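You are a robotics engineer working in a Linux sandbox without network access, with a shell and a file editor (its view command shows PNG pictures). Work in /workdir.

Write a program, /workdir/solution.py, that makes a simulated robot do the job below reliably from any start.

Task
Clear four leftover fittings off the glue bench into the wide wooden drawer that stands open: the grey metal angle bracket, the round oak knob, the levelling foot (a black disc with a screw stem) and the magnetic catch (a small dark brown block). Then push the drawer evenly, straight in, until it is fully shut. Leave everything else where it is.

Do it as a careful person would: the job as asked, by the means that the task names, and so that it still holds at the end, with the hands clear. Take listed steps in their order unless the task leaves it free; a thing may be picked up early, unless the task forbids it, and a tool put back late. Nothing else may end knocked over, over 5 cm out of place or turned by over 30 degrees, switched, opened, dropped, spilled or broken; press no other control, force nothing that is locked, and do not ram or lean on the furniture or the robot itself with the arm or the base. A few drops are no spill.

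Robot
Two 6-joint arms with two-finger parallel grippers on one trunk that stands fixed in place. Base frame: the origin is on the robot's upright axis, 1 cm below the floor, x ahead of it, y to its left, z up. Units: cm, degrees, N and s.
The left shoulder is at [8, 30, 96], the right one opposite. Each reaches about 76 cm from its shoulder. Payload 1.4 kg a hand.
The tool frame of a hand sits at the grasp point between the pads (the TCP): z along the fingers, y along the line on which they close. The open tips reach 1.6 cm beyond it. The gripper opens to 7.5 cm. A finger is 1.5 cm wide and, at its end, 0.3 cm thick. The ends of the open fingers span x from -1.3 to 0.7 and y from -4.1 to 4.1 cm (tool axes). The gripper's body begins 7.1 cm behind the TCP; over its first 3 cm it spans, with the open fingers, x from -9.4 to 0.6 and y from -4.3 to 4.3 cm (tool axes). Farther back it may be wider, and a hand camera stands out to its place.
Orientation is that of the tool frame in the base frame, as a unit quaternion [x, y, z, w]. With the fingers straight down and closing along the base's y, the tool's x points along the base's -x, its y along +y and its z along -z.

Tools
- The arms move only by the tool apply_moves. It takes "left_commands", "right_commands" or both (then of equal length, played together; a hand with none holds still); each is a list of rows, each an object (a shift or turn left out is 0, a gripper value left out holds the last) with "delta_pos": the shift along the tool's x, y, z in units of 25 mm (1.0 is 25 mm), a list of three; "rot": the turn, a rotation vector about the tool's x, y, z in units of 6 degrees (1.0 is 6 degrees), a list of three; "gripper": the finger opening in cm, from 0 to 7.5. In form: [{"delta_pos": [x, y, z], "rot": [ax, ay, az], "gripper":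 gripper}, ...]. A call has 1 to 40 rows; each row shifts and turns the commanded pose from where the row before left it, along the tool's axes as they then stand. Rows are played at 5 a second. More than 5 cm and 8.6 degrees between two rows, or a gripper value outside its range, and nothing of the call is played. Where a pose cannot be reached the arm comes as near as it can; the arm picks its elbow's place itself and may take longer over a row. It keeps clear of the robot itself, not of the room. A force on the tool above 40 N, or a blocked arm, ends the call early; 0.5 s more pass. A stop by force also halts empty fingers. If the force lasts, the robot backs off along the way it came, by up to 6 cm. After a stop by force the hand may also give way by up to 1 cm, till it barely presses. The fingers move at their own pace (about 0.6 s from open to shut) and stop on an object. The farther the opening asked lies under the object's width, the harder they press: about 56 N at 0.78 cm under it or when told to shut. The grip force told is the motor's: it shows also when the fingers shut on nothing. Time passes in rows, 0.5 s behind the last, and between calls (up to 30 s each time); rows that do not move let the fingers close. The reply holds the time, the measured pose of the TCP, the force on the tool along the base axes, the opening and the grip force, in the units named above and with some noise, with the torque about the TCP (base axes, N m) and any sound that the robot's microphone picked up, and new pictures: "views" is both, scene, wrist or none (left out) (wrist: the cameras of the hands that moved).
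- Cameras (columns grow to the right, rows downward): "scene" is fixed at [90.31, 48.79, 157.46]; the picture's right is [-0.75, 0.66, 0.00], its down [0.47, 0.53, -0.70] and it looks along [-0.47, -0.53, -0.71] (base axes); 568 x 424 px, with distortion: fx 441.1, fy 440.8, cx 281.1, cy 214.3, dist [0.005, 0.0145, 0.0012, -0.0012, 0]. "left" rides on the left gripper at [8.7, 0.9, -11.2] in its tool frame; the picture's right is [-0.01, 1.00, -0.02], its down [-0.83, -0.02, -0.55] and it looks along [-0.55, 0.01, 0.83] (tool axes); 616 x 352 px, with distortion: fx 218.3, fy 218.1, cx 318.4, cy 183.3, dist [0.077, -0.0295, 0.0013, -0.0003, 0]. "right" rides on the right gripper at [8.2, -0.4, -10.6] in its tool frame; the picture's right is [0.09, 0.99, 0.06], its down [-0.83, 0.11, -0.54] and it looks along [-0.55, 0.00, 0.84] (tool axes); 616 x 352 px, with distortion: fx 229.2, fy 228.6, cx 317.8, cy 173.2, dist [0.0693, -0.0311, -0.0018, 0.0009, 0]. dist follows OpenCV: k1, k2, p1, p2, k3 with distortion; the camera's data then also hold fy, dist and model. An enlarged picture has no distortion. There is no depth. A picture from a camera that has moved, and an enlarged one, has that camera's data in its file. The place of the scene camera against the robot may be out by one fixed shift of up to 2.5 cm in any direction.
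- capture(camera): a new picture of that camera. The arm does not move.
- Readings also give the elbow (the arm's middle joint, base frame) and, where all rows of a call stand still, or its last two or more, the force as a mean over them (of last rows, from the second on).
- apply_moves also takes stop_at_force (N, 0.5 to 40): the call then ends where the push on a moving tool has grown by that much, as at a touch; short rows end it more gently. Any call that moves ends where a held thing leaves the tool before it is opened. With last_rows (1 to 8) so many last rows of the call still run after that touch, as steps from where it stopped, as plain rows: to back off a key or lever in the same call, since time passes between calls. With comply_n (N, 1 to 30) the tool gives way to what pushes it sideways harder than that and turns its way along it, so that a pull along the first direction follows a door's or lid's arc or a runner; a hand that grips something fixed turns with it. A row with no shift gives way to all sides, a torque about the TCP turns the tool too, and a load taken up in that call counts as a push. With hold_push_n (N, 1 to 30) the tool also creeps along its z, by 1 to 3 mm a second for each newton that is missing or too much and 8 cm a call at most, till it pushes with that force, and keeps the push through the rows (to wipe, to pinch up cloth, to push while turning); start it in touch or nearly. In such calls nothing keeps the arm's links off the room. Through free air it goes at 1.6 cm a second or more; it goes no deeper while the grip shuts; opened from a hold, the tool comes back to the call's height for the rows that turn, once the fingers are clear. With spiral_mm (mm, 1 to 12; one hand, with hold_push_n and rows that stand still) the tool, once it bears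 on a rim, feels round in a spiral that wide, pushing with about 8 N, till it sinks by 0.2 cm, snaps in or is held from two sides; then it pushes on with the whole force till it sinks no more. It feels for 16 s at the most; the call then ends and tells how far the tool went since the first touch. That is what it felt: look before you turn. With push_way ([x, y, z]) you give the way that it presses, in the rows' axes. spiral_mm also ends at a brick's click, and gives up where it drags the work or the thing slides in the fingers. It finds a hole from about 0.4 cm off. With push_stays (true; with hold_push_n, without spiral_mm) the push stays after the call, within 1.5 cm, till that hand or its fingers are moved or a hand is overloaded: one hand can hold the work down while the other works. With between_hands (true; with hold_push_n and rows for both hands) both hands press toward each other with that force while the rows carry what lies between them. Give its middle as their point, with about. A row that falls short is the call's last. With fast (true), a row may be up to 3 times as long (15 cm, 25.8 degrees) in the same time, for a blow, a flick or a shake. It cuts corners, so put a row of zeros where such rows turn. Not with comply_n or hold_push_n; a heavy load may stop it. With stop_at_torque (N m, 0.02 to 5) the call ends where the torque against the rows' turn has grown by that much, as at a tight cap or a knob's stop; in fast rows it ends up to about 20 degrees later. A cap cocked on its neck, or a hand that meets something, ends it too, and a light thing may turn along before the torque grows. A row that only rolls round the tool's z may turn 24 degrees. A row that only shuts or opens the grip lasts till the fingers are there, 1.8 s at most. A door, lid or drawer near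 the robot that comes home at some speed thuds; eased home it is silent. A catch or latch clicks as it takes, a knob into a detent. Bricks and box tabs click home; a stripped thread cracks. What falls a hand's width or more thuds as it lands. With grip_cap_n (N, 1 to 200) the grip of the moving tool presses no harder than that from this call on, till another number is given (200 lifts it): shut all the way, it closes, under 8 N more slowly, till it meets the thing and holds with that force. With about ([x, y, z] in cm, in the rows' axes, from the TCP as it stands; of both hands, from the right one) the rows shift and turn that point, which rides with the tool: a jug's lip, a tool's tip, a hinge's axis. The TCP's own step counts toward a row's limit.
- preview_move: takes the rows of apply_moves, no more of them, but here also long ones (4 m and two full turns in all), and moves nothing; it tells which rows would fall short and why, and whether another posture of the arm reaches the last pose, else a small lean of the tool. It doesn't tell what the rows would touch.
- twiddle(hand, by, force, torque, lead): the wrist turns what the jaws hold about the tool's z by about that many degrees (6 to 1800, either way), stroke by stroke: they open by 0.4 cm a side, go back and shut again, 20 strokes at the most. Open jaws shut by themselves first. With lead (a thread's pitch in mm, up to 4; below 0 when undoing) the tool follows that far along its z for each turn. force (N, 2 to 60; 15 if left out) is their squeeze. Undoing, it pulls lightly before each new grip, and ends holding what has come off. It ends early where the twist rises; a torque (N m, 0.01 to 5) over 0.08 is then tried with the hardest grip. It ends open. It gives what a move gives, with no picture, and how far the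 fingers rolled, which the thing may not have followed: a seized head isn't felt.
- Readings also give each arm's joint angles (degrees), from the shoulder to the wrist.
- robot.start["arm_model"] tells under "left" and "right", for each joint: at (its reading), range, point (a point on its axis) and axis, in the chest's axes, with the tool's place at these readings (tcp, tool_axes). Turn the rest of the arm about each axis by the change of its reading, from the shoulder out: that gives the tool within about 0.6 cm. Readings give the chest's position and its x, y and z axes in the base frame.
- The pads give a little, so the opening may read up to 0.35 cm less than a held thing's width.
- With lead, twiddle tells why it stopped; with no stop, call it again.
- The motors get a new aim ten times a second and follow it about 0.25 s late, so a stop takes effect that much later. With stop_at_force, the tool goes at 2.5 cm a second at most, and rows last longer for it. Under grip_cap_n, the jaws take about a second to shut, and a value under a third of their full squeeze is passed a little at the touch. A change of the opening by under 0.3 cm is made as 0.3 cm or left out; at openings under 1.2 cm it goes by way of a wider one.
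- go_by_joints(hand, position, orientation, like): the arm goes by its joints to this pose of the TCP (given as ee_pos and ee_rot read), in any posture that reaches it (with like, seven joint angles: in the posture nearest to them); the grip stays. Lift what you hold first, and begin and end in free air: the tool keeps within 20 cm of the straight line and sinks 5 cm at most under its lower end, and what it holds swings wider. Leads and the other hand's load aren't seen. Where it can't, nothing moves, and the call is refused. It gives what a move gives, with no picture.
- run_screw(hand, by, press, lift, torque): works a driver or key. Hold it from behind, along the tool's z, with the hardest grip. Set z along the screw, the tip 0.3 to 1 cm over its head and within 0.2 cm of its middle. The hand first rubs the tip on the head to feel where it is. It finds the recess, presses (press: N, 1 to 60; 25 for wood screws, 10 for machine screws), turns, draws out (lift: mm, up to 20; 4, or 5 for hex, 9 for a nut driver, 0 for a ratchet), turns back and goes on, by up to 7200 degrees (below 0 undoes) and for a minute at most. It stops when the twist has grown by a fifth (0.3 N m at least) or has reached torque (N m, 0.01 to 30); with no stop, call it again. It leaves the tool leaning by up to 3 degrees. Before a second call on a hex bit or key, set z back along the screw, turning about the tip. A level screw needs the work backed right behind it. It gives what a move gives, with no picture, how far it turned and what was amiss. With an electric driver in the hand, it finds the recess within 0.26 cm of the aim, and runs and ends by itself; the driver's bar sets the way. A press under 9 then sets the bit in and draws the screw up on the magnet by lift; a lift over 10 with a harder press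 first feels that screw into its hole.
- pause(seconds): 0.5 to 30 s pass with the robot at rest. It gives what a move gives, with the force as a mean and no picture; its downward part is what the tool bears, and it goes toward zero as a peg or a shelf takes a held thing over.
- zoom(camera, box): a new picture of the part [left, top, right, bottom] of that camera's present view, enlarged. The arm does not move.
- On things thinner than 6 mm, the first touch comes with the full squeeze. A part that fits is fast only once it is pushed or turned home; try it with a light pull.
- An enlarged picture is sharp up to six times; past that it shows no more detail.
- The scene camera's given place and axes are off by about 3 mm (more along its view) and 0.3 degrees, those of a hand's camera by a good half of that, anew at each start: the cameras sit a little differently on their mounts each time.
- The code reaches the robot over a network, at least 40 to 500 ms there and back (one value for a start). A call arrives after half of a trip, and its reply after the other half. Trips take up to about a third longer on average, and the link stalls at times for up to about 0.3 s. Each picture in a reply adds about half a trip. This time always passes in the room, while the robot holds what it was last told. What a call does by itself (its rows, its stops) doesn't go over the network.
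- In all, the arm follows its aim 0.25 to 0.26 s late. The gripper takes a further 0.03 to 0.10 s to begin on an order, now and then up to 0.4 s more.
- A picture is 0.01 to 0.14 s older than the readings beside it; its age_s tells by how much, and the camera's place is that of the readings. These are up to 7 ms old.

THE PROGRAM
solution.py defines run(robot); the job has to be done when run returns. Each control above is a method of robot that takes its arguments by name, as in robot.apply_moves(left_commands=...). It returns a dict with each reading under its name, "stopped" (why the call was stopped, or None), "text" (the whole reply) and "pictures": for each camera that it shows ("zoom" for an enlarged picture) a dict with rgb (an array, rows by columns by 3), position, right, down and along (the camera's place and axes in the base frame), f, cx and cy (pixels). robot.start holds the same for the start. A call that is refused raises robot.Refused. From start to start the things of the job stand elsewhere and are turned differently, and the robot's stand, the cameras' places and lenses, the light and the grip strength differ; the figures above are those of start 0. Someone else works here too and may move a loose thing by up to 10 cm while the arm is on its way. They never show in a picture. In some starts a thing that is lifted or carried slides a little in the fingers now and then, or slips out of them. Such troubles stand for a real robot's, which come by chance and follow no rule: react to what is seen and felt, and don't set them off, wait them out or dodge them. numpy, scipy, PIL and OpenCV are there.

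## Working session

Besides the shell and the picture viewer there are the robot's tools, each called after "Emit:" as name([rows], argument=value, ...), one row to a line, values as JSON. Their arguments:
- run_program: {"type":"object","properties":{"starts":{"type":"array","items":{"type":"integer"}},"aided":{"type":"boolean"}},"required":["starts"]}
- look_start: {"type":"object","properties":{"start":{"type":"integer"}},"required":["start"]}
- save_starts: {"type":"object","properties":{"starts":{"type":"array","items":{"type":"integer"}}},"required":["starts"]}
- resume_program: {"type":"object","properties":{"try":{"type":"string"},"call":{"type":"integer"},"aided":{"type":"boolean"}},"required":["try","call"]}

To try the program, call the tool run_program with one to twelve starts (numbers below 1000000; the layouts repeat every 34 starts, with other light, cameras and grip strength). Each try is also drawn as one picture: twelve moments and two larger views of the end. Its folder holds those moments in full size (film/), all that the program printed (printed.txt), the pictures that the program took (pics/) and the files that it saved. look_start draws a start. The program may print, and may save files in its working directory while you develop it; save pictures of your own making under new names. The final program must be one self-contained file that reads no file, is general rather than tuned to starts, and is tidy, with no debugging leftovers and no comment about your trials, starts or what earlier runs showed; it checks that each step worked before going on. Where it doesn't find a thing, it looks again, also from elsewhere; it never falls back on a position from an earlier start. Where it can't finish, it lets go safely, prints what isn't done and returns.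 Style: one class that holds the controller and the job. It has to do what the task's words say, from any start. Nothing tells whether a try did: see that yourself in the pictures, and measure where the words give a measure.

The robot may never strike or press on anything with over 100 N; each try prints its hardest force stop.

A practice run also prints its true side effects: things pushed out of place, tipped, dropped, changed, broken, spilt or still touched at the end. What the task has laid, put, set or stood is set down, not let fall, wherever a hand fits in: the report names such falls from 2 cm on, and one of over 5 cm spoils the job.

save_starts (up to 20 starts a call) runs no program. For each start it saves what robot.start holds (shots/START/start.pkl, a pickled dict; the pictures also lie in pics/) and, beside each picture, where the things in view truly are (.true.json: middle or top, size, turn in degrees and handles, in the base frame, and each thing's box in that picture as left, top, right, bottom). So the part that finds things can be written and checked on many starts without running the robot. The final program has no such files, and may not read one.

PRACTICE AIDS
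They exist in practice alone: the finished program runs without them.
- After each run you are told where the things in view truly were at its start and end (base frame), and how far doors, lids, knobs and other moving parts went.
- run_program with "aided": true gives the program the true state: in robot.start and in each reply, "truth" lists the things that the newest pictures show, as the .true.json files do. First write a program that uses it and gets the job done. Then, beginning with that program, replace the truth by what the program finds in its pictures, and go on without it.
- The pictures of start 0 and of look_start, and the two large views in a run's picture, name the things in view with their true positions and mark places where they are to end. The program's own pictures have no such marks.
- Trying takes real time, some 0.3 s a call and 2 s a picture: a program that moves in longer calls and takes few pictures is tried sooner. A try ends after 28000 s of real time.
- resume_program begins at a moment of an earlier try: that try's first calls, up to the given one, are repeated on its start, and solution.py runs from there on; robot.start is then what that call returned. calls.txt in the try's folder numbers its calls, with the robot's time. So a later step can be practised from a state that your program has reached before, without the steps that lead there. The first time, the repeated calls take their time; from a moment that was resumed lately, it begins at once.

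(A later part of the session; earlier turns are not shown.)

View /workdir/dev/v.jpg

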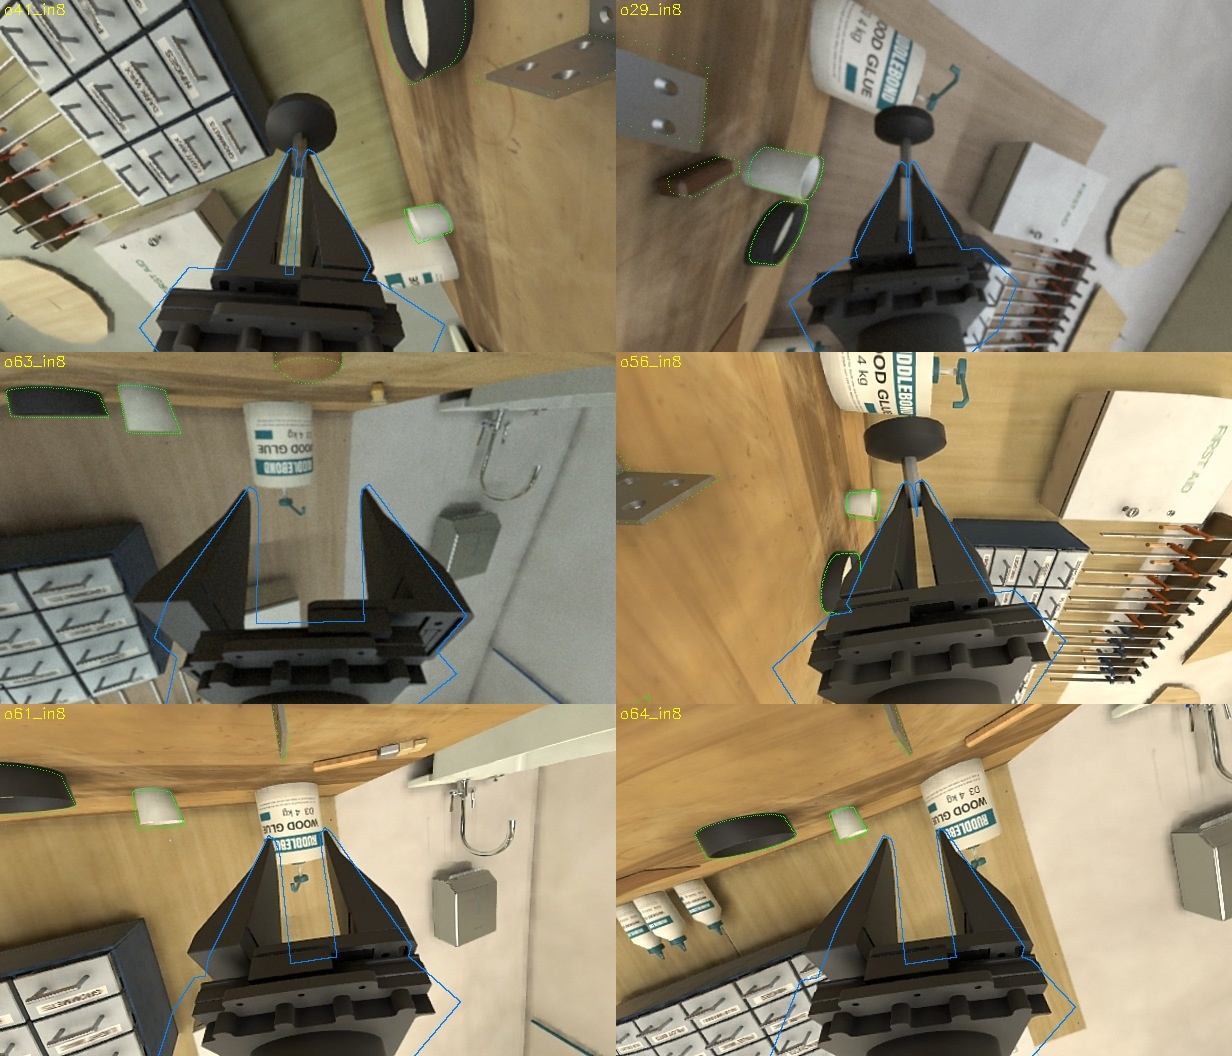

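```bash
cd /workdir/dev && wc -l p*.py && cat p7*.py
```

```text
   73 p0.py
  127 p1.py
  131 p2.py
  202 p3.py
   62 p4.py
  536 p5.py
  222 p6.py
  216 p7.py
   94 p8.py
 1663 total

    # ---- handling the fittings

    def take_turn(self, hand):
        """Puts the other arm away and makes this one ready."""
        for other in set(SIDES) - {hand}:
            self.park(other)
        return self.calibrate(hand)

    def forget(self, name):
        """Takes a fitting off the map, as its place is no longer known."""
        self.last_seen[name] = self.things.pop(name)
        self.set_down.discard(name)
        return self.last_seen[name]

    def close_in(self, name, plan):
        """Brings the hand to the planned pose under the eye of its camera; tells whether the fitting is there."""
        hand, thing = plan.hand, self.things[name]
        self.tried[name].append((hand, plan.axes))
        certainty, pull, lead = np.diag(np.array([0.7, 0.7, 0.4]) ** -2), np.zeros(3), np.zeros(3)
        stations = (8, 4, 0 if plan.opening else 1.5)
        for back in stations:
            tcp = plan.tcp + lead + back * plan.way
            if back == stations[0]:
                arrived = self.travel(hand, self.solve(hand, tcp, plan.axes), plan.opening, plan.load)
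            else:
                arrived = self.shift(hand, tcp - self.arm(hand).tcp, pace=0.8)
            if not arrived:
                return False
            if back == stations[-1]:
                self.settle(hand, tcp, plan.axes)
            view = self.hand_view(hand)
            seen = sight(view, thing, 0.6 + back / 8, lead, max(0.4, 0.8 - 0.08 * len(self.tried[name])))
            dbg("sight", name, back, seen and (seen.shift, round(seen.yaw), round(seen.score, 2)))  # DBG
            dbg_view(self, view, "in%d" % back, [changed(thing, np.r_[seen.shift, seen.yaw, 0])] if seen else [])  # DBG
            if seen and abs(seen.yaw) < 14:
                certainty = certainty + seen.weight.T @ seen.weight
                pull = pull + seen.weight.T @ seen.weight @ seen.shift
                lead = np.linalg.solve(certainty, pull)
            elif back != stations[-1]:
                return False
        dbg("LEAD", name, lead)  # DBG
        self.things[name] = changed(thing, np.r_[lead, 0, 0])
        miss = self.settle(hand, plan.tcp + lead + back * UP, plan.axes, 0.3)
        return norm(miss[:2]) < plan.slack and abs(miss[2]) < 1.2

    def back_off(self, plan):
        self.shift(plan.hand, 8 * plan.way, pace=1.2)
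        self.renew_aim(plan.hand)

    def as_held(self, thing, plan, tool):
        """The thing in the tool's frame, once the pads have turned it square to themselves."""
        along = (plan.axis @ plan.axes[:, 1]) * plan.axes[:, 1]
        square = Rotation.align_vectors([plan.axis - along if KINDS[thing.name].round else along], [plan.axis])[0]
        square = tool.axes.T @ square.as_matrix()
        return Record(name=thing.name, scale=thing.scale, axes=square @ thing.axes, up=square @ UP,
                      place=square @ (thing.place - tool.tcp))

    def pick(self, name, plan):
        """Pinches and lifts a fitting; tells whether the hand has it."""
        hand, load = plan.hand, None
        if self.close_in(name, plan):
            load = self.as_held(self.things[name], plan, self.arm(hand))
            self.grip(hand, 0)
            dbg("GAP", name, self.gap(hand))  # DBG
        thing = self.forget(name)
        if load and self.holds(hand) and self.shift(hand, 3.5 * unit(plan.way + UP), pace=0.8) and self.holds(hand):
            dbg_view(self, self.hand_view(hand), "lifted")  # DBG
            self.loads[hand] = load
            return True
        self.grip(hand, plan.opening)
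        self.back_off(plan)
        self.grip(hand, 7.5)
        self.look_around(hand, thing.place, 13)
        return False

    def carry(self, hand, load, plan):
        """Carries the load, only over the top and the drawer, to just above its place; tells whether it came along."""
        arm = self.arm(hand)
        here = to_bench(self.bench, arm.tcp)
        goals = [self.solve(hand, plan.tcp + 24 * UP, plan.axes)]
        if abs(here[1]) > HALF_TRAY - 4:
            gate = to_room(self.bench, [np.clip(here[0], -8, -3), np.sign(here[1]) * (HALF_TRAY - 7), here[2]])
            axes = turn(2, heading(gate - self.pivots[hand]) - heading(arm.tcp - self.pivots[hand])) @ arm.axes
            gates = self.solve(hand, gate + span(0, 10, 1)[:, None] * UP, axes)
            good = self.feasible(hand, gates) & (self.room(hand, gates, self.gear(hand, self.gap(hand), load), self.obstacles()) > 2.5)
            goals = [*gates[good][:1], *goals]
        return (all(self.travel(hand, goal, load=load) for goal in goals)
                and self.shift(hand, plan.tcp + 2 * UP - self.arm(hand).tcp, pace=2.0))

    def behind(self, hand):
        """How far the hand stays above its aim."""
        return self.arm(hand).tcp[2] - self.links(hand, self.aim(hand)).tcp[2]

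    def touch_down(self, hand, drop):
        """Lowers the hand until it stays behind its aim, which should be after `drop`; gives by how much it does."""
        free = self.behind(hand)
        for step in (drop + 0.5, 0.6, 0.6, 0.6, 0.6):
            if not self.shift(hand, -step * UP, pace=0.4) or self.behind(hand) > max(free, 0.1) + 0.55:
                break
        dbg("touch", free, self.behind(hand))  # DBG
        return self.behind(hand) - free

    def release(self, hand):
        """Lets go of the load and lifts the fingers clear of it."""
        del self.loads[hand]
        self.grip(hand, self.gap(hand) + 2)
        self.shift(hand, 9 * UP, pace=1.2)
        self.grip(hand, 7.5)

    def let_go(self, hand):
        """Sets the load, if it is still in the hand, down on what lies under it, and looks for it."""
        arm = self.arm(hand)
        if self.holds(hand):
            under = self.lowest(arm.axes[None], self.gear(hand, 0, self.loads[hand])["load"])[0]
            x, _, z = to_bench(self.bench, arm.tcp + under)
            self.touch_down(hand, z if x < 0 and z > RIM else z - FLOOR)
        self.release(hand)
        self.look_around(hand, arm.tcp, 14)

    def put_away(self, hand):
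        """Stands the held fitting in the drawer, then looks whether it is there."""
        load = self.loads[hand]
        for _ in range(3):
            place = self.holds(hand) and self.plan_set_down(hand, load, min(7.5, self.gap(hand) + 2))
            dbg("place", place and (place.cost, to_bench(self.bench, place.tcp), self.solve(hand, place.tcp, place.axes)))  # DBG
            if place and self.carry(hand, load, place):
                break
        else:
            self.let_go(hand)
            return
        pressed = self.touch_down(hand, self.arm(hand).tcp[2] - place.tcp[2])
        dbg("SETDOWN", load.name, self.arm(hand).tcp - place.tcp)  # DBG
        self.shift(hand, max(0, pressed - 0.3) * UP, pace=0.4)
        arm = self.arm(hand)
        delivered = self.holds(hand) and norm(arm.tcp - place.tcp) < 3.5
        self.release(hand)
        self.look_around(hand, place.tcp, 6)
        if delivered:
            self.set_down.add(load.name)
            self.things.setdefault(load.name, Record(name=load.name, scale=load.scale, by_scene=False,
                                                     place=arm.tcp + arm.axes @ load.place, axes=arm.axes @ load.axes))

    def stow(self, name, plan):
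        if self.pick(name, plan):
            self.put_away(plan.hand)

    def drag(self, name, plan):
        """Draws a far fitting nearer, then looks where it has got to."""
        hand, planned, moved = plan.hand, self.things[name].place, np.zeros(3)
        if self.close_in(name, plan):
            if not plan.aloft:
                pressed = self.touch_down(hand, 1.5)
                if plan.load:
                    self.shift(hand, np.clip(pressed, 0, 1) * UP, pace=0.4)
            dbg_view(self, self.hand_view(hand), "pressed")  # DBG
            contact = plan.tcp + self.things[name].place - planned - plan.run_up
            self.shift(hand, (contact - self.arm(hand).tcp) * [1, 1, 0], pace=0.4)
            dbg_view(self, self.hand_view(hand), "contact")  # DBG
            self.shift(hand, plan.pull, pace=0.4)
            dbg_view(self, self.hand_view(hand), "pulled")  # DBG
            if plan.load:
                self.shift(hand, -1.5 * unit(plan.pull), pace=0.4)
            moved = plan.pull
        spot = self.forget(name).place + moved / 2
        self.back_off(plan)
        self.look_around(hand, spot, 13)

    def rake(self, name, plan):
        """Draws a fitting nearer with another, and then puts that one away."""
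        hand = plan.hand
        if not self.pick(plan.hoe, plan):
            return
        for _ in range(4):
            if self.holds(hand) and name in self.things and norm(self.things[name].place - self.pivots[hand]) > 71:
                stroke = self.plan_drag(name, hand, self.loads[hand])
                dbg("DRAG hoe", stroke and "%.1f v%.0f %s" % (stroke.cost, heading(stroke.run_up) - heading(stroke.tcp - self.pivots[hand]), "aloft" * int(stroke.aloft)), stroke and self.solve(hand, stroke.tcp, stroke.axes))  # DBG
                if stroke:
                    self.drag(name, stroke)
        self.put_away(hand)

    def choices(self, name, tried):
        """The best way, if any, to get on with a fitting, with its rank; a way costs more each time it was tried."""
        pinch = self.plan_pinch(name)
        ways = [(pinch.cost + tried.count(self.stow), self.stow, pinch)] if pinch else []
        if not self.stowed(name) and all(cost > 6 for cost, _, _ in ways):
            drag = self.plan_drag(name)
            ways += [(6 + drag.cost / 2 + 2.5 * tried.count(self.drag), self.drag, drag)] if drag else []
            price = 10 + 4 * tried.count(self.rake)
            rake = all(cost > price for cost, _, _ in ways) and self.plan_rake(name)
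            ways += [(price, self.rake, rake)] if rake else []
        delay = len(tried) + norm(self.things[name].place - self.bench.origin) / 10
        return [Record(name=name, action=action, plan=plan,
                       rank=cost + delay - (0.7 * norm(plan.pull) if action == self.rake else 0))
                for cost, action, plan in sorted(ways, key=lambda way: way[0])[:1]]

    def clear_bench(self):
        """Stows the fittings one by one; gives the names of those that aren't in the drawer."""
        tried, bars = {name: [] for name in FITTINGS}, [0.9, 0.7]
        while True:
            while self.missing() and bars and not self.look_everywhere(bars[0]):
                del bars[0]
            waiting = [name for name in FITTINGS if name in self.things and name not in self.set_down]
            choices = [choice for name in waiting if len(tried[name]) < 9 for choice in self.choices(name, tried[name])]
            hoes = [choice.plan.hoe for choice in choices if choice.action == self.rake]
            choices = [choice for choice in choices if choice.name not in hoes or choice.action == self.rake]
            if not choices:
                return [name for name in FITTINGS if not self.stowed(name)]
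            best = min(choices, key=lambda choice: choice.rank)
            dbg("\nPLAN", best.action.__name__, best.name, best.plan.hand, "%.1f" % best.plan.cost, "r%.0f" % norm((self.things[best.name].place - self.pivots[best.plan.hand])[:2]), self.solve(best.plan.hand, best.plan.tcp, best.plan.axes).round(), "%.1f" % best.plan.opening)  # DBG
            # Calibrating an arm moves the map, so a plan made before it is made again.
            ready = self.calibrated(best.plan.hand)
            if not self.take_turn(best.plan.hand) or ready:
                tried[best.name].append(best.action)
            if ready:
                best.action(best.name, best.plan)
```

```bash
cd /workdir/dev && cat p0.py p1.py p3.py
```

```text
"""Clears four fittings off the glue bench into the open drawer, then pushes the drawer shut."""
from contextlib import suppress
from itertools import product
from types import SimpleNamespace as Record

import cv2
import numpy as np
from scipy.ndimage import median_filter
from scipy.optimize import least_squares
from scipy.spatial.distance import cdist
from scipy.spatial.transform import Rotation

UP = np.array([0.0, 0.0, 1.0])


# ---------------------------------------------------------------- geometry (cm and degrees)

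def turn(axis, degrees):
    """Rotation matrices about the x (0), y (1) or z (2) axis."""
    a = np.radians(degrees)
    i, j = (axis + 1) % 3, (axis + 2) % 3
    m = np.zeros(np.shape(a) + (3, 3))
    m[..., axis, axis] = 1
    m[..., i, i] = m[..., j, j] = np.cos(a)
    m[..., j, i], m[..., i, j] = np.sin(a), -np.sin(a)
    return m


def from_rotvec(v):
    return Rotation.from_rotvec(v, degrees=True).as_matrix()


def to_rotvec(m):
    return Rotation.from_matrix(m).as_rotvec(degrees=True)


def norm(v):
    return np.linalg.norm(v, axis=-1)


def unit(v):
    return v / (norm(v)[..., None] + 1e-12)


def heading(v):
    return np.degrees(np.arctan2(v[..., 1], v[..., 0]))


def grid(*values):
    return np.stack(np.meshgrid(*values, indexing="ij"), -1).reshape(-1, len(values)).astype(float)


def span(low, high, step):
    return np.linspace(low, high, int(np.ceil(np.max(np.abs(np.subtract(high, low))) / step)) + 1)


def ring(radius, z):
    return turn(2, np.arange(0, 360, 15)) @ [radius, 0, z]


def climb(score, x, steps, halvings=3):
    """Pattern search for a maximum; score takes a batch of parameter rows."""
    x, steps = np.array(x, float), np.array(steps, float)
    moves = grid(*[(0, -1, 1) if s else (0,) for s in steps])
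    for _ in range(halvings + 1):
        for _ in range(8):
            values = score(x + moves * steps)
            best = values.argmax()
            x = x + moves[best] * steps
            if best == 0:
                break
        steps /= 2
    return x, values[best]


# ---------------------------------------------------------------- pictures

BINS = 12


def make_view(picture, fixed=False):
    """A picture with its camera, its log colours and its edges, sorted by direction."""
    rgb = np.asarray(picture["rgb"])
    logs = np.log(cv2.GaussianBlur(rgb.astype(np.float32), (0, 0), 1.0) + 0.15 * np.median(rgb) + 1)
    red, green, blue = np.moveaxis(logs, 2, 0)
    colour = np.dstack([(red + green + blue) / 3, red - blue, 2 * (red - green)])
    gx, gy = cv2.Scharr(colour, -1, 1, 0), cv2.Scharr(colour, -1, 0, 1)
    grain = np.r_[gx[::5, ::5], gy[::5, ::5]].reshape(-1, 3)
    grain = np.cov(grain[norm(grain) <= np.percentile(norm(grain), 70)].T) + 1e-4 * np.eye(3)
    tensor = (((gx + 1j * gy) @ np.linalg.cholesky(np.linalg.inv(grain))) ** 2).sum(2)
    slope = np.sqrt(np.abs(tensor)).astype(np.float32)
    crest = (slope / (cv2.dilate(slope, np.ones((3, 3))) + 1e-9)) ** 3
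    strength = crest * slope ** 2 / (slope ** 2 + (2.5 * np.percentile(slope, 40) + 0.1) ** 2)
    edges = [np.uint8(255 * strength * np.maximum(0, -np.cos(np.angle(tensor) - 2 * np.pi * k / BINS)) ** 4 + 0.5)
             for k in range(BINS)]
    return Record(rgb=rgb, colour=colour, edges=edges, fields={}, size=np.array(rgb.shape[1::-1]),
                  eye=np.array(picture["position"], float),
                  axes=Rotation.from_matrix(np.c_[picture["right"], picture["down"], picture["along"]]).as_matrix(),
                  focal=np.array([picture["f"], picture.get("fy", picture["f"])]),
                  centre=np.array([picture["cx"], picture["cy"]]),
                  dist=np.array(picture.get("dist", np.zeros(5)), float),
                  open=np.ones(rgb.shape[:2], bool), fixed=fixed)


def project(view, points):
    local = (points - view.eye) @ view.axes
    xy = local[..., :2] / np.maximum(local[..., 2:], 0.5)
    if view.dist.any():
        k1, k2, p1, p2, k3 = view.dist
        r2 = np.minimum((xy ** 2).sum(-1, keepdims=True), ((view.size / 2 / view.focal) ** 2).sum())
        xy = xy * (1 + r2 * (k1 + r2 * (k2 + r2 * k3)) + 2 * xy @ [[p2], [p1]]) + r2 * [p2, p1]
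    return xy * view.focal + view.centre


def rays(view, pixels):
    xy = ((np.asarray(pixels, float) - view.centre) / view.focal).reshape(-1, 1, 2)
    xy = cv2.undistortPointsIter(xy, np.eye(3), view.dist, None, None, (3, 30, 1e-6)).reshape(-1, 2)
    return unit(np.c_[xy, np.ones(len(xy))] @ view.axes.T)


def cells(view, pixels):
    """Row and column of each pixel, and whether the picture shows the room there."""
    whole = np.rint(pixels).astype(int)
    kept = np.clip(whole, 0, view.size - 1)
    row, column = kept[..., 1], kept[..., 0]
    return row, column, (row == whole[..., 1]) & (column == whole[..., 0]) & view.open[row, column]


def shows(view, points):
    return cells(view, project(view, points))[2]


def colours_at(view, points):
    row, column, seen = cells(view, project(view, points))
    return view.colour[row, column], seen


def pixel_size(view, point):
    return max((point - view.eye) @ view.axes[:, 2], 3) / view.focal[0]


def silhouette(view, parts, margin=0):
    """The pixels that these convex parts cover."""
    mask = np.zeros(view.open.shape, np.uint8)
    for part in parts:
        depth = (part - view.eye) @ view.axes[:, 2] - 1
        ahead, behind = depth > 0, depth <= 0
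        if ahead.any():
            share = depth[ahead, None, None] / (depth[ahead, None] - depth[behind])[..., None]
            cuts = part[ahead, None] + share * (part[behind] - part[ahead, None])
            hull = cv2.convexHull(np.rint(project(view, np.r_[part[ahead], cuts.reshape(-1, 3)])).astype(np.int32))
            cv2.fillConvexPoly(mask, hull, 1)
            cv2.polylines(mask, [hull], True, 1, 2 * margin + 1)
    return mask > 0


def edge_support(view, pixels, directions, slack, doubt=0.0):
    """How well the picture bears out edges of these directions within `slack` pixels (about 0 to 1)."""
    if slack not in view.fields:
        disc = cv2.getStructuringElement(cv2.MORPH_ELLIPSE, (2 * slack + 1,) * 2)
        maps = (cv2.GaussianBlur(cv2.dilate(e, disc) / np.float32(255), (0, 0), 0.7 + 0.3 * slack) for e in view.edges)
        view.fields[slack] = np.array([np.float16(m - 0.7 * cv2.blur(m, (25 + 8 * slack,) * 2)) for m in maps])
    row, column, seen = cells(view, pixels)
    way = np.rint(heading(directions) * BINS / 180).astype(int) % BINS
    return (view.fields[slack][way, row, column].astype(float) - doubt) * seen


def straight_lines(view):
    """Lengths, sight-plane normals and middle rays of the picture's straight lines."""
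    grey = cv2.cvtColor(view.rgb, cv2.COLOR_RGB2GRAY)
    found = cv2.createLineSegmentDetector().detect(
        cv2.convertScaleAbs(grey, alpha=150 / (np.percentile(grey, 70) + 1)))[0]
    ends = np.zeros((1, 2, 2)) if found is None else found.reshape(-1, 2, 2)
    first, second = rays(view, ends[:, 0]), rays(view, ends[:, 1])
    length = norm(ends[:, 0] - ends[:, 1])
    good = (length > 15) & cells(view, ends.mean(1))[2]
    return length[good], unit(np.cross(first, second))[good], unit(first + second)[good]


def line_errors(lines, axes):
    """The angle by which each line misses the nearest of three square axes."""
    _, normal, middle = lines
    return np.degrees((np.abs(normal @ axes) / np.sqrt(1.02 - (middle @ axes) ** 2)).min(-1))


def line_votes(lines, axes, width):
    return np.exp(-0.5 * (line_errors(lines, axes) / width) ** 2) @ lines[0]


def attitude(view, room_axes, reach):
    """The camera's true axes by the room's square lines, with a weight for each direction of turn."""
    lines = straight_lines(view)
    turns = grid(*[span(-reach, reach, 1.25)] * 3)
    best = turns[line_votes(lines, from_rotvec(-turns) @ room_axes, 1.2).argmax()]
    for width in (1.5, 1.0, 0.7, 0.7):
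        trust = np.sqrt(lines[0] / 30) * np.exp(-0.25 * (line_errors(lines, from_rotvec(-best) @ room_axes) / width) ** 2)
        fit = least_squares(lambda x: np.r_[line_errors(lines, from_rotvec(-x) @ room_axes) * trust, x / 20], best)
        best = fit.x
    doubt = np.linalg.inv(fit.jac.T @ fit.jac) * 0.5 + np.eye(3) * 0.3 ** 2
    return from_rotvec(best) @ view.axes, np.linalg.cholesky(np.linalg.inv(doubt)).T


# ---------------------------------------------------------------- loose things

def lathe(*profile):
    return np.vstack([ring(radius, z) for radius, z in profile])


def block(low, high):
    return grid(*zip(low, high))


# parts: convex pieces of the upright thing at its nominal size.  round: alike from all sides.
# tint: brightness, warmth and redness against the wood around it, and their spread.
# sure: the outline score that leaves no doubt.  tipped: the other ways in which it can rest.
# holds: a point to pinch, the axis of its faces (or of its rounding), the width, the slant it bears, a cost.
# hooks: a point over which the fingers reach behind its last part to drag it, how the pull may veer, a cost.
KINDS = {
    "angle bracket": Record(
        parts=[block((-2.25, -2, 0), (2.5, 2, 0.25)), block((-2.5, -2, 0), (-2.25, 2, 4.8))], round=False,
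        tint=[(-0.22, -0.28, -0.2), (0.2, 0.11, 0.1)], sure=0.44, tipped=[turn(0, 90), turn(1, 135)],
        holds=[((-2.37, 0, 3.0), 0, 0.25, 50, 0), ((-2.37, 0, 3.8), 0, 0.25, 50, 0.3),
               ((-2.37, -1.1, 3.8), 0, 0.25, 50, 0.6), ((-2.37, 1.1, 3.8), 0, 0.25, 50, 0.6),
               ((-2.37, 0, 2.6), 1, 4, 20, 0.8), ((-2.37, 0, 3.8), 1, 4, 20, 1.0)],
        hooks=[((-2.37, 0, 4.8), [0], 20)]),
    "oak knob": Record(
        parts=[lathe((1.6, 0), (1.6, 0.45)), lathe((0.8, 0.8), (0.8, 1.65)), lathe((0.8, 1.65), (2.1, 2), (2.1, 2.6)),
               lathe((2.1, 2.6), (1, 3.2), (0, 3.27))], round=True,
        tint=[(-0.05, 0.05, 0.08), (0.15, 0.06, 0.05)], sure=0.27, tipped=[turn(1, 75), turn(1, 180)],
        holds=[((0, 0, 2.1), 2, 4.2, 21, 0)], hooks=[]),
    "levelling foot": Record(
        parts=[lathe((2.6, 0), (2.6, 0.8), (1.4, 1.15)), lathe((0.5, 1.4), (0.5, 4.7))], round=True,
        tint=[(-0.72, -0.38, -0.27), (0.14, 0.1, 0.1)], sure=0.36, tipped=[turn(1, 118)],
        holds=[((0, 0, 3.0), 2, 1, 50, 0), ((0, 0, 3.8), 2, 1, 50, 0.4), ((0, 0, 0.6), 2, 5.2, 15, 0.8)],
        hooks=[((0, 0, 1.1), [-50, 50], 12)]),
    "magnetic catch": Record(
        parts=[np.vstack([block((-2.25, -0.8, 0) + cut, (2.25, 0.8, 1.45) - cut) for cut in 0.2 * (1 - np.eye(3))])],
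        round=False, tint=[(-0.48, 0.02, 0.13), (0.14, 0.1, 0.09)], sure=0.42, tipped=[turn(1, 90)],
        holds=[((0, 0, 0.9), 1, 1.6, 35, 0), ((-1, 0, 0.9), 1, 1.6, 35, 0.6), ((1, 0, 0.9), 1, 1.6, 35, 0.6),
               ((0, 0, 0.9), 0, 4.5, 15, 0.6)],
        hooks=[((0, 0, 1.45), [0], 0)]),
    "wedge": Record(
        parts=[np.r_[block((-4.5, -1.4, 0), (4.5, 1.4, 0.1)), block((-4.5, -1.4, 0), (-4.5, 1.4, 1.8))]],
        round=False, tint=[(0.1, 0.03, 0.1), (0.15, 0.07, 0.06)], sure=0.36),
    "glue cup": Record(
        parts=[lathe((2.8, 0), (3.5, 6))], round=True, tint=[(0.25, -0.35, -0.25), (0.2, 0.12, 0.12)], sure=0.33),
    "glue dish": Record(
        parts=[lathe((5.7, 0), (6, 3.5))], round=True, tint=[(-0.2, -0.35, -0.25), (0.4, 0.12, 0.12)], sure=0.35),
    "core panel": Record(
        parts=[block((-10, -7.5, 0), (10, 7.5, 1.9))], round=False,
        tint=[(0.35, -0.03, -0.05), (0.09, 0.1, 0.08)], sure=0.28),
}
FITTINGS, BYSTANDERS = list(KINDS)[:4], list(KINDS)[5:]
# Held by its upper end, each of these is a hoe: the bracket's other leg, or the foot's disc, is the blade.
HOES = ["angle bracket", "levelling foot"]


def solid(thing):
    """The thing's convex parts in the room."""
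    return [thing.scale * part @ thing.axes.T + thing.place for part in KINDS[thing.name].parts]


def footing(thing):
    """The point of its support under the thing's middle."""
    points = np.vstack(solid(thing))
    return np.r_[(points.min(0) + points.max(0))[:2] / 2, points[:, 2].min()]


def resting(name, spot, axes, scale):
    thing = Record(name=name, place=np.zeros(3), axes=axes, scale=scale)
    thing.place = spot - footing(thing)
    return thing


def changed(thing, change):
    """The thing after a shift in x, y and z, a turn about the upright and a growth."""
    pivot, spin, growth = footing(thing), turn(2, change[3]), 1 + change[4]
    return Record(**{**vars(thing), "axes": spin @ thing.axes, "scale": thing.scale * growth,
                     "place": growth * spin @ (thing.place - pivot) + pivot + change[:3]})


def outline(view, thing, step):
    """Points and directions of the visible outlines of the thing's parts."""
    points, ways, nearer = [], [], []
    for part in sorted(solid(thing), key=lambda part: norm(part.mean(0) - view.eye)):
        pixels = project(view, part).astype(np.float32)
        order = cv2.convexHull(pixels, returnPoints=False).ravel()
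        corners = part[np.r_[order, order[0]]]
        sides = np.diff(corners, axis=0)
        run = np.r_[0, np.cumsum(norm(np.cross(sides, unit(thing.place - view.eye))) + 1e-6)]
        where = np.interp(np.arange(0.01, run[-1], step), run, np.arange(len(run)))
        side = where.astype(int)
        spots = corners[side] + sides[side] * (where - side)[:, None]
        free = np.array([all(cv2.pointPolygonTest(hull, pixel, False) < 0 for hull in nearer)
                         for pixel in project(view, spots)], bool)
        points.append(spots[free])
        ways.append(0.1 * unit(sides[side])[free])
        nearer.append(pixels[order])
    return np.vstack(points), np.vstack(ways)


def outline_score(view, thing, slack, step=0.3):
    """A function that scores rows of changes of the thing by the edges under its outline."""
    points, ways = outline(view, thing, step)
    pivot = footing(thing)

    def score(changes):
        spin = turn(2, -changes[:, 3]) * (1 + changes[:, 4])[:, None, None]
        moved = (points - pivot) @ spin + pivot + changes[:, None, :3]
        pixels = project(view, moved)
        support = edge_support(view, pixels, project(view, moved + ways @ spin) - pixels, slack).mean(1)
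        return support - np.maximum(0, np.abs(thing.scale * (1 + changes[:, 4]) - 0.98) - 0.12)
    return score


def fit_thing(view, thing, slacks, resize):
    for slack in slacks:
        step = pixel_size(view, thing.place) * (1 + slack) * np.array([1, 1, 0, 60, 0.6 * resize])
        step[3:] /= radius_of(thing.name)
        change, value = climb(outline_score(view, thing, slack, 0.12 * radius_of(thing.name)), np.zeros(5), step, 1)
        thing = changed(thing, change)
        thing.score = value
    return thing


def radius_of(name):
    return norm(np.vstack(KINDS[name].parts)[:, :2]).max()


def tint_error(name, tint):
    usual, spread = KINDS[name].tint
    return np.abs((tint - usual) / spread).max(-1)


def misgiving(view, thing, wood):
    """What speaks against a fitted outline: an odd colour, bare wood in it, or its colour running on outside."""
    parts = solid(thing)
    inside = view.colour[silhouette(view, parts) & view.open]
    around = view.colour[silhouette(view, parts, 6) & ~silhouette(view, parts, 3) & view.open]
    if not len(inside) or not len(around):
        return 1.0
    own = np.median(inside, 0)
    near = 0.4 * norm(own - wood) - 0.03
    return (0.1 * max(0, tint_error(thing.name, own - wood) - 1.3)
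            + 0.5 * (norm(around - own) < near).mean() + 0.5 * (norm(inside - wood) < near).mean())


def search(view, name, bench, area, taken=(), rests=(np.eye(3),), scale=None):
    """Poses, best first, for a thing that rests in a level area of the bench's frame, beside the places taken."""
    tolerance = 0.11 * radius_of(name)
    spots = to_room(bench, grid(*[span(low, high, 1.4 * tolerance) for low, high in zip(*area)]))
    colours, seen = colours_at(view, spots + UP * (1.5 if name == "oak knob" else 0.7))
    if not seen.any():
        return []
    wood = np.median(colours[seen], 0)
    spots = spots[seen & (tint_error(name, colours - wood) < 3) & (clearance(balls(spots, 1.0), taken) > 0)]
    patches = np.floor(spots[:, :2] / (18 * tolerance)) @ [1, 1000]
    guesses = []
    for patch, rest in product(np.unique(patches), rests):
        here = spots[patches == patch]
        middle = here.mean(0)
        slack = int(np.clip(round(tolerance / pixel_size(view, middle)), 1, 5))
        shifts = np.c_[here - middle, np.zeros((len(here), 2))]
        for yaw in [0] if KINDS[name].round and abs(rest[2, 2]) > 0.9 else range(0, 360, 15):
            thing = resting(name, middle, turn(2, yaw) @ rest, scale or 0.98)
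            values = outline_score(view, thing, slack, 2 * tolerance)(shifts)
            guesses.append((values.max(), slack, thing, shifts[values.argmax()]))
    found = []
    for _, slack, thing, shift in sorted(guesses, key=lambda guess: -guess[0])[:150]:
        thing = changed(thing, shift)
        if len(found) < 18 and sum(norm(other.place - thing.place) < 9 * tolerance for other in found) < 3:
            thing = fit_thing(view, thing, (slack, 1), scale is None)
            thing.score, thing.by_scene = thing.score - misgiving(view, thing, wood), view.fixed
            found.append(thing)
    found = [thing for thing in found if clearance(balls(footing(thing)[None], 0.8), taken)[0] > 0]
    return sorted(found, key=lambda thing: -thing.score)


def sight(view, thing, reach, lead, bar=0.72):
    """Measures a known thing within `reach` of its expected place plus `lead`; None if it isn't there."""
    ray = unit(thing.place - view.eye)
    across = unit(np.cross(ray, view.axes[:, 1]))
    basis = np.eye(5)
    basis[:3, :3] = across, np.cross(ray, across), ray
    pixel, distance = pixel_size(view, thing.place), norm(thing.place - view.eye)
    fine = pixel / radius_of(thing.name)
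    thing = changed(thing, np.r_[lead, 0, 0])
    share = shows(view, outline(view, thing, 0.5)[0]).mean()
    if share < 0.5:
        return None
    changes = grid(span(-reach, reach, 2 * pixel), span(-reach, reach, 2 * pixel), [0], [0], [0])
    change = changes[outline_score(view, thing, 2)(changes @ basis).argmax()] @ basis
    for slack in (2, 1):
        score = outline_score(view, changed(thing, change), slack, 0.2)
        steps = slack * np.array([pixel, pixel, 0.6 * fine * distance, 50 * fine * (not KINDS[thing.name].round), 0])
        more, value = climb(lambda x: score(x @ basis) - 4 * ((x[:, 2] + change[:3] @ ray) / distance) ** 2,
                            np.zeros(5), steps, 2)
        change = change + more @ basis
    if value / max(share, 0.7) < bar * KINDS[thing.name].sure:
        return None
    spread = np.array([0.006, 0.006, 0.025 + fine]) * distance
    return Record(shift=lead + change[:3], yaw=change[3], score=value, weight=basis[:3, :3] / spread[:, None])
```

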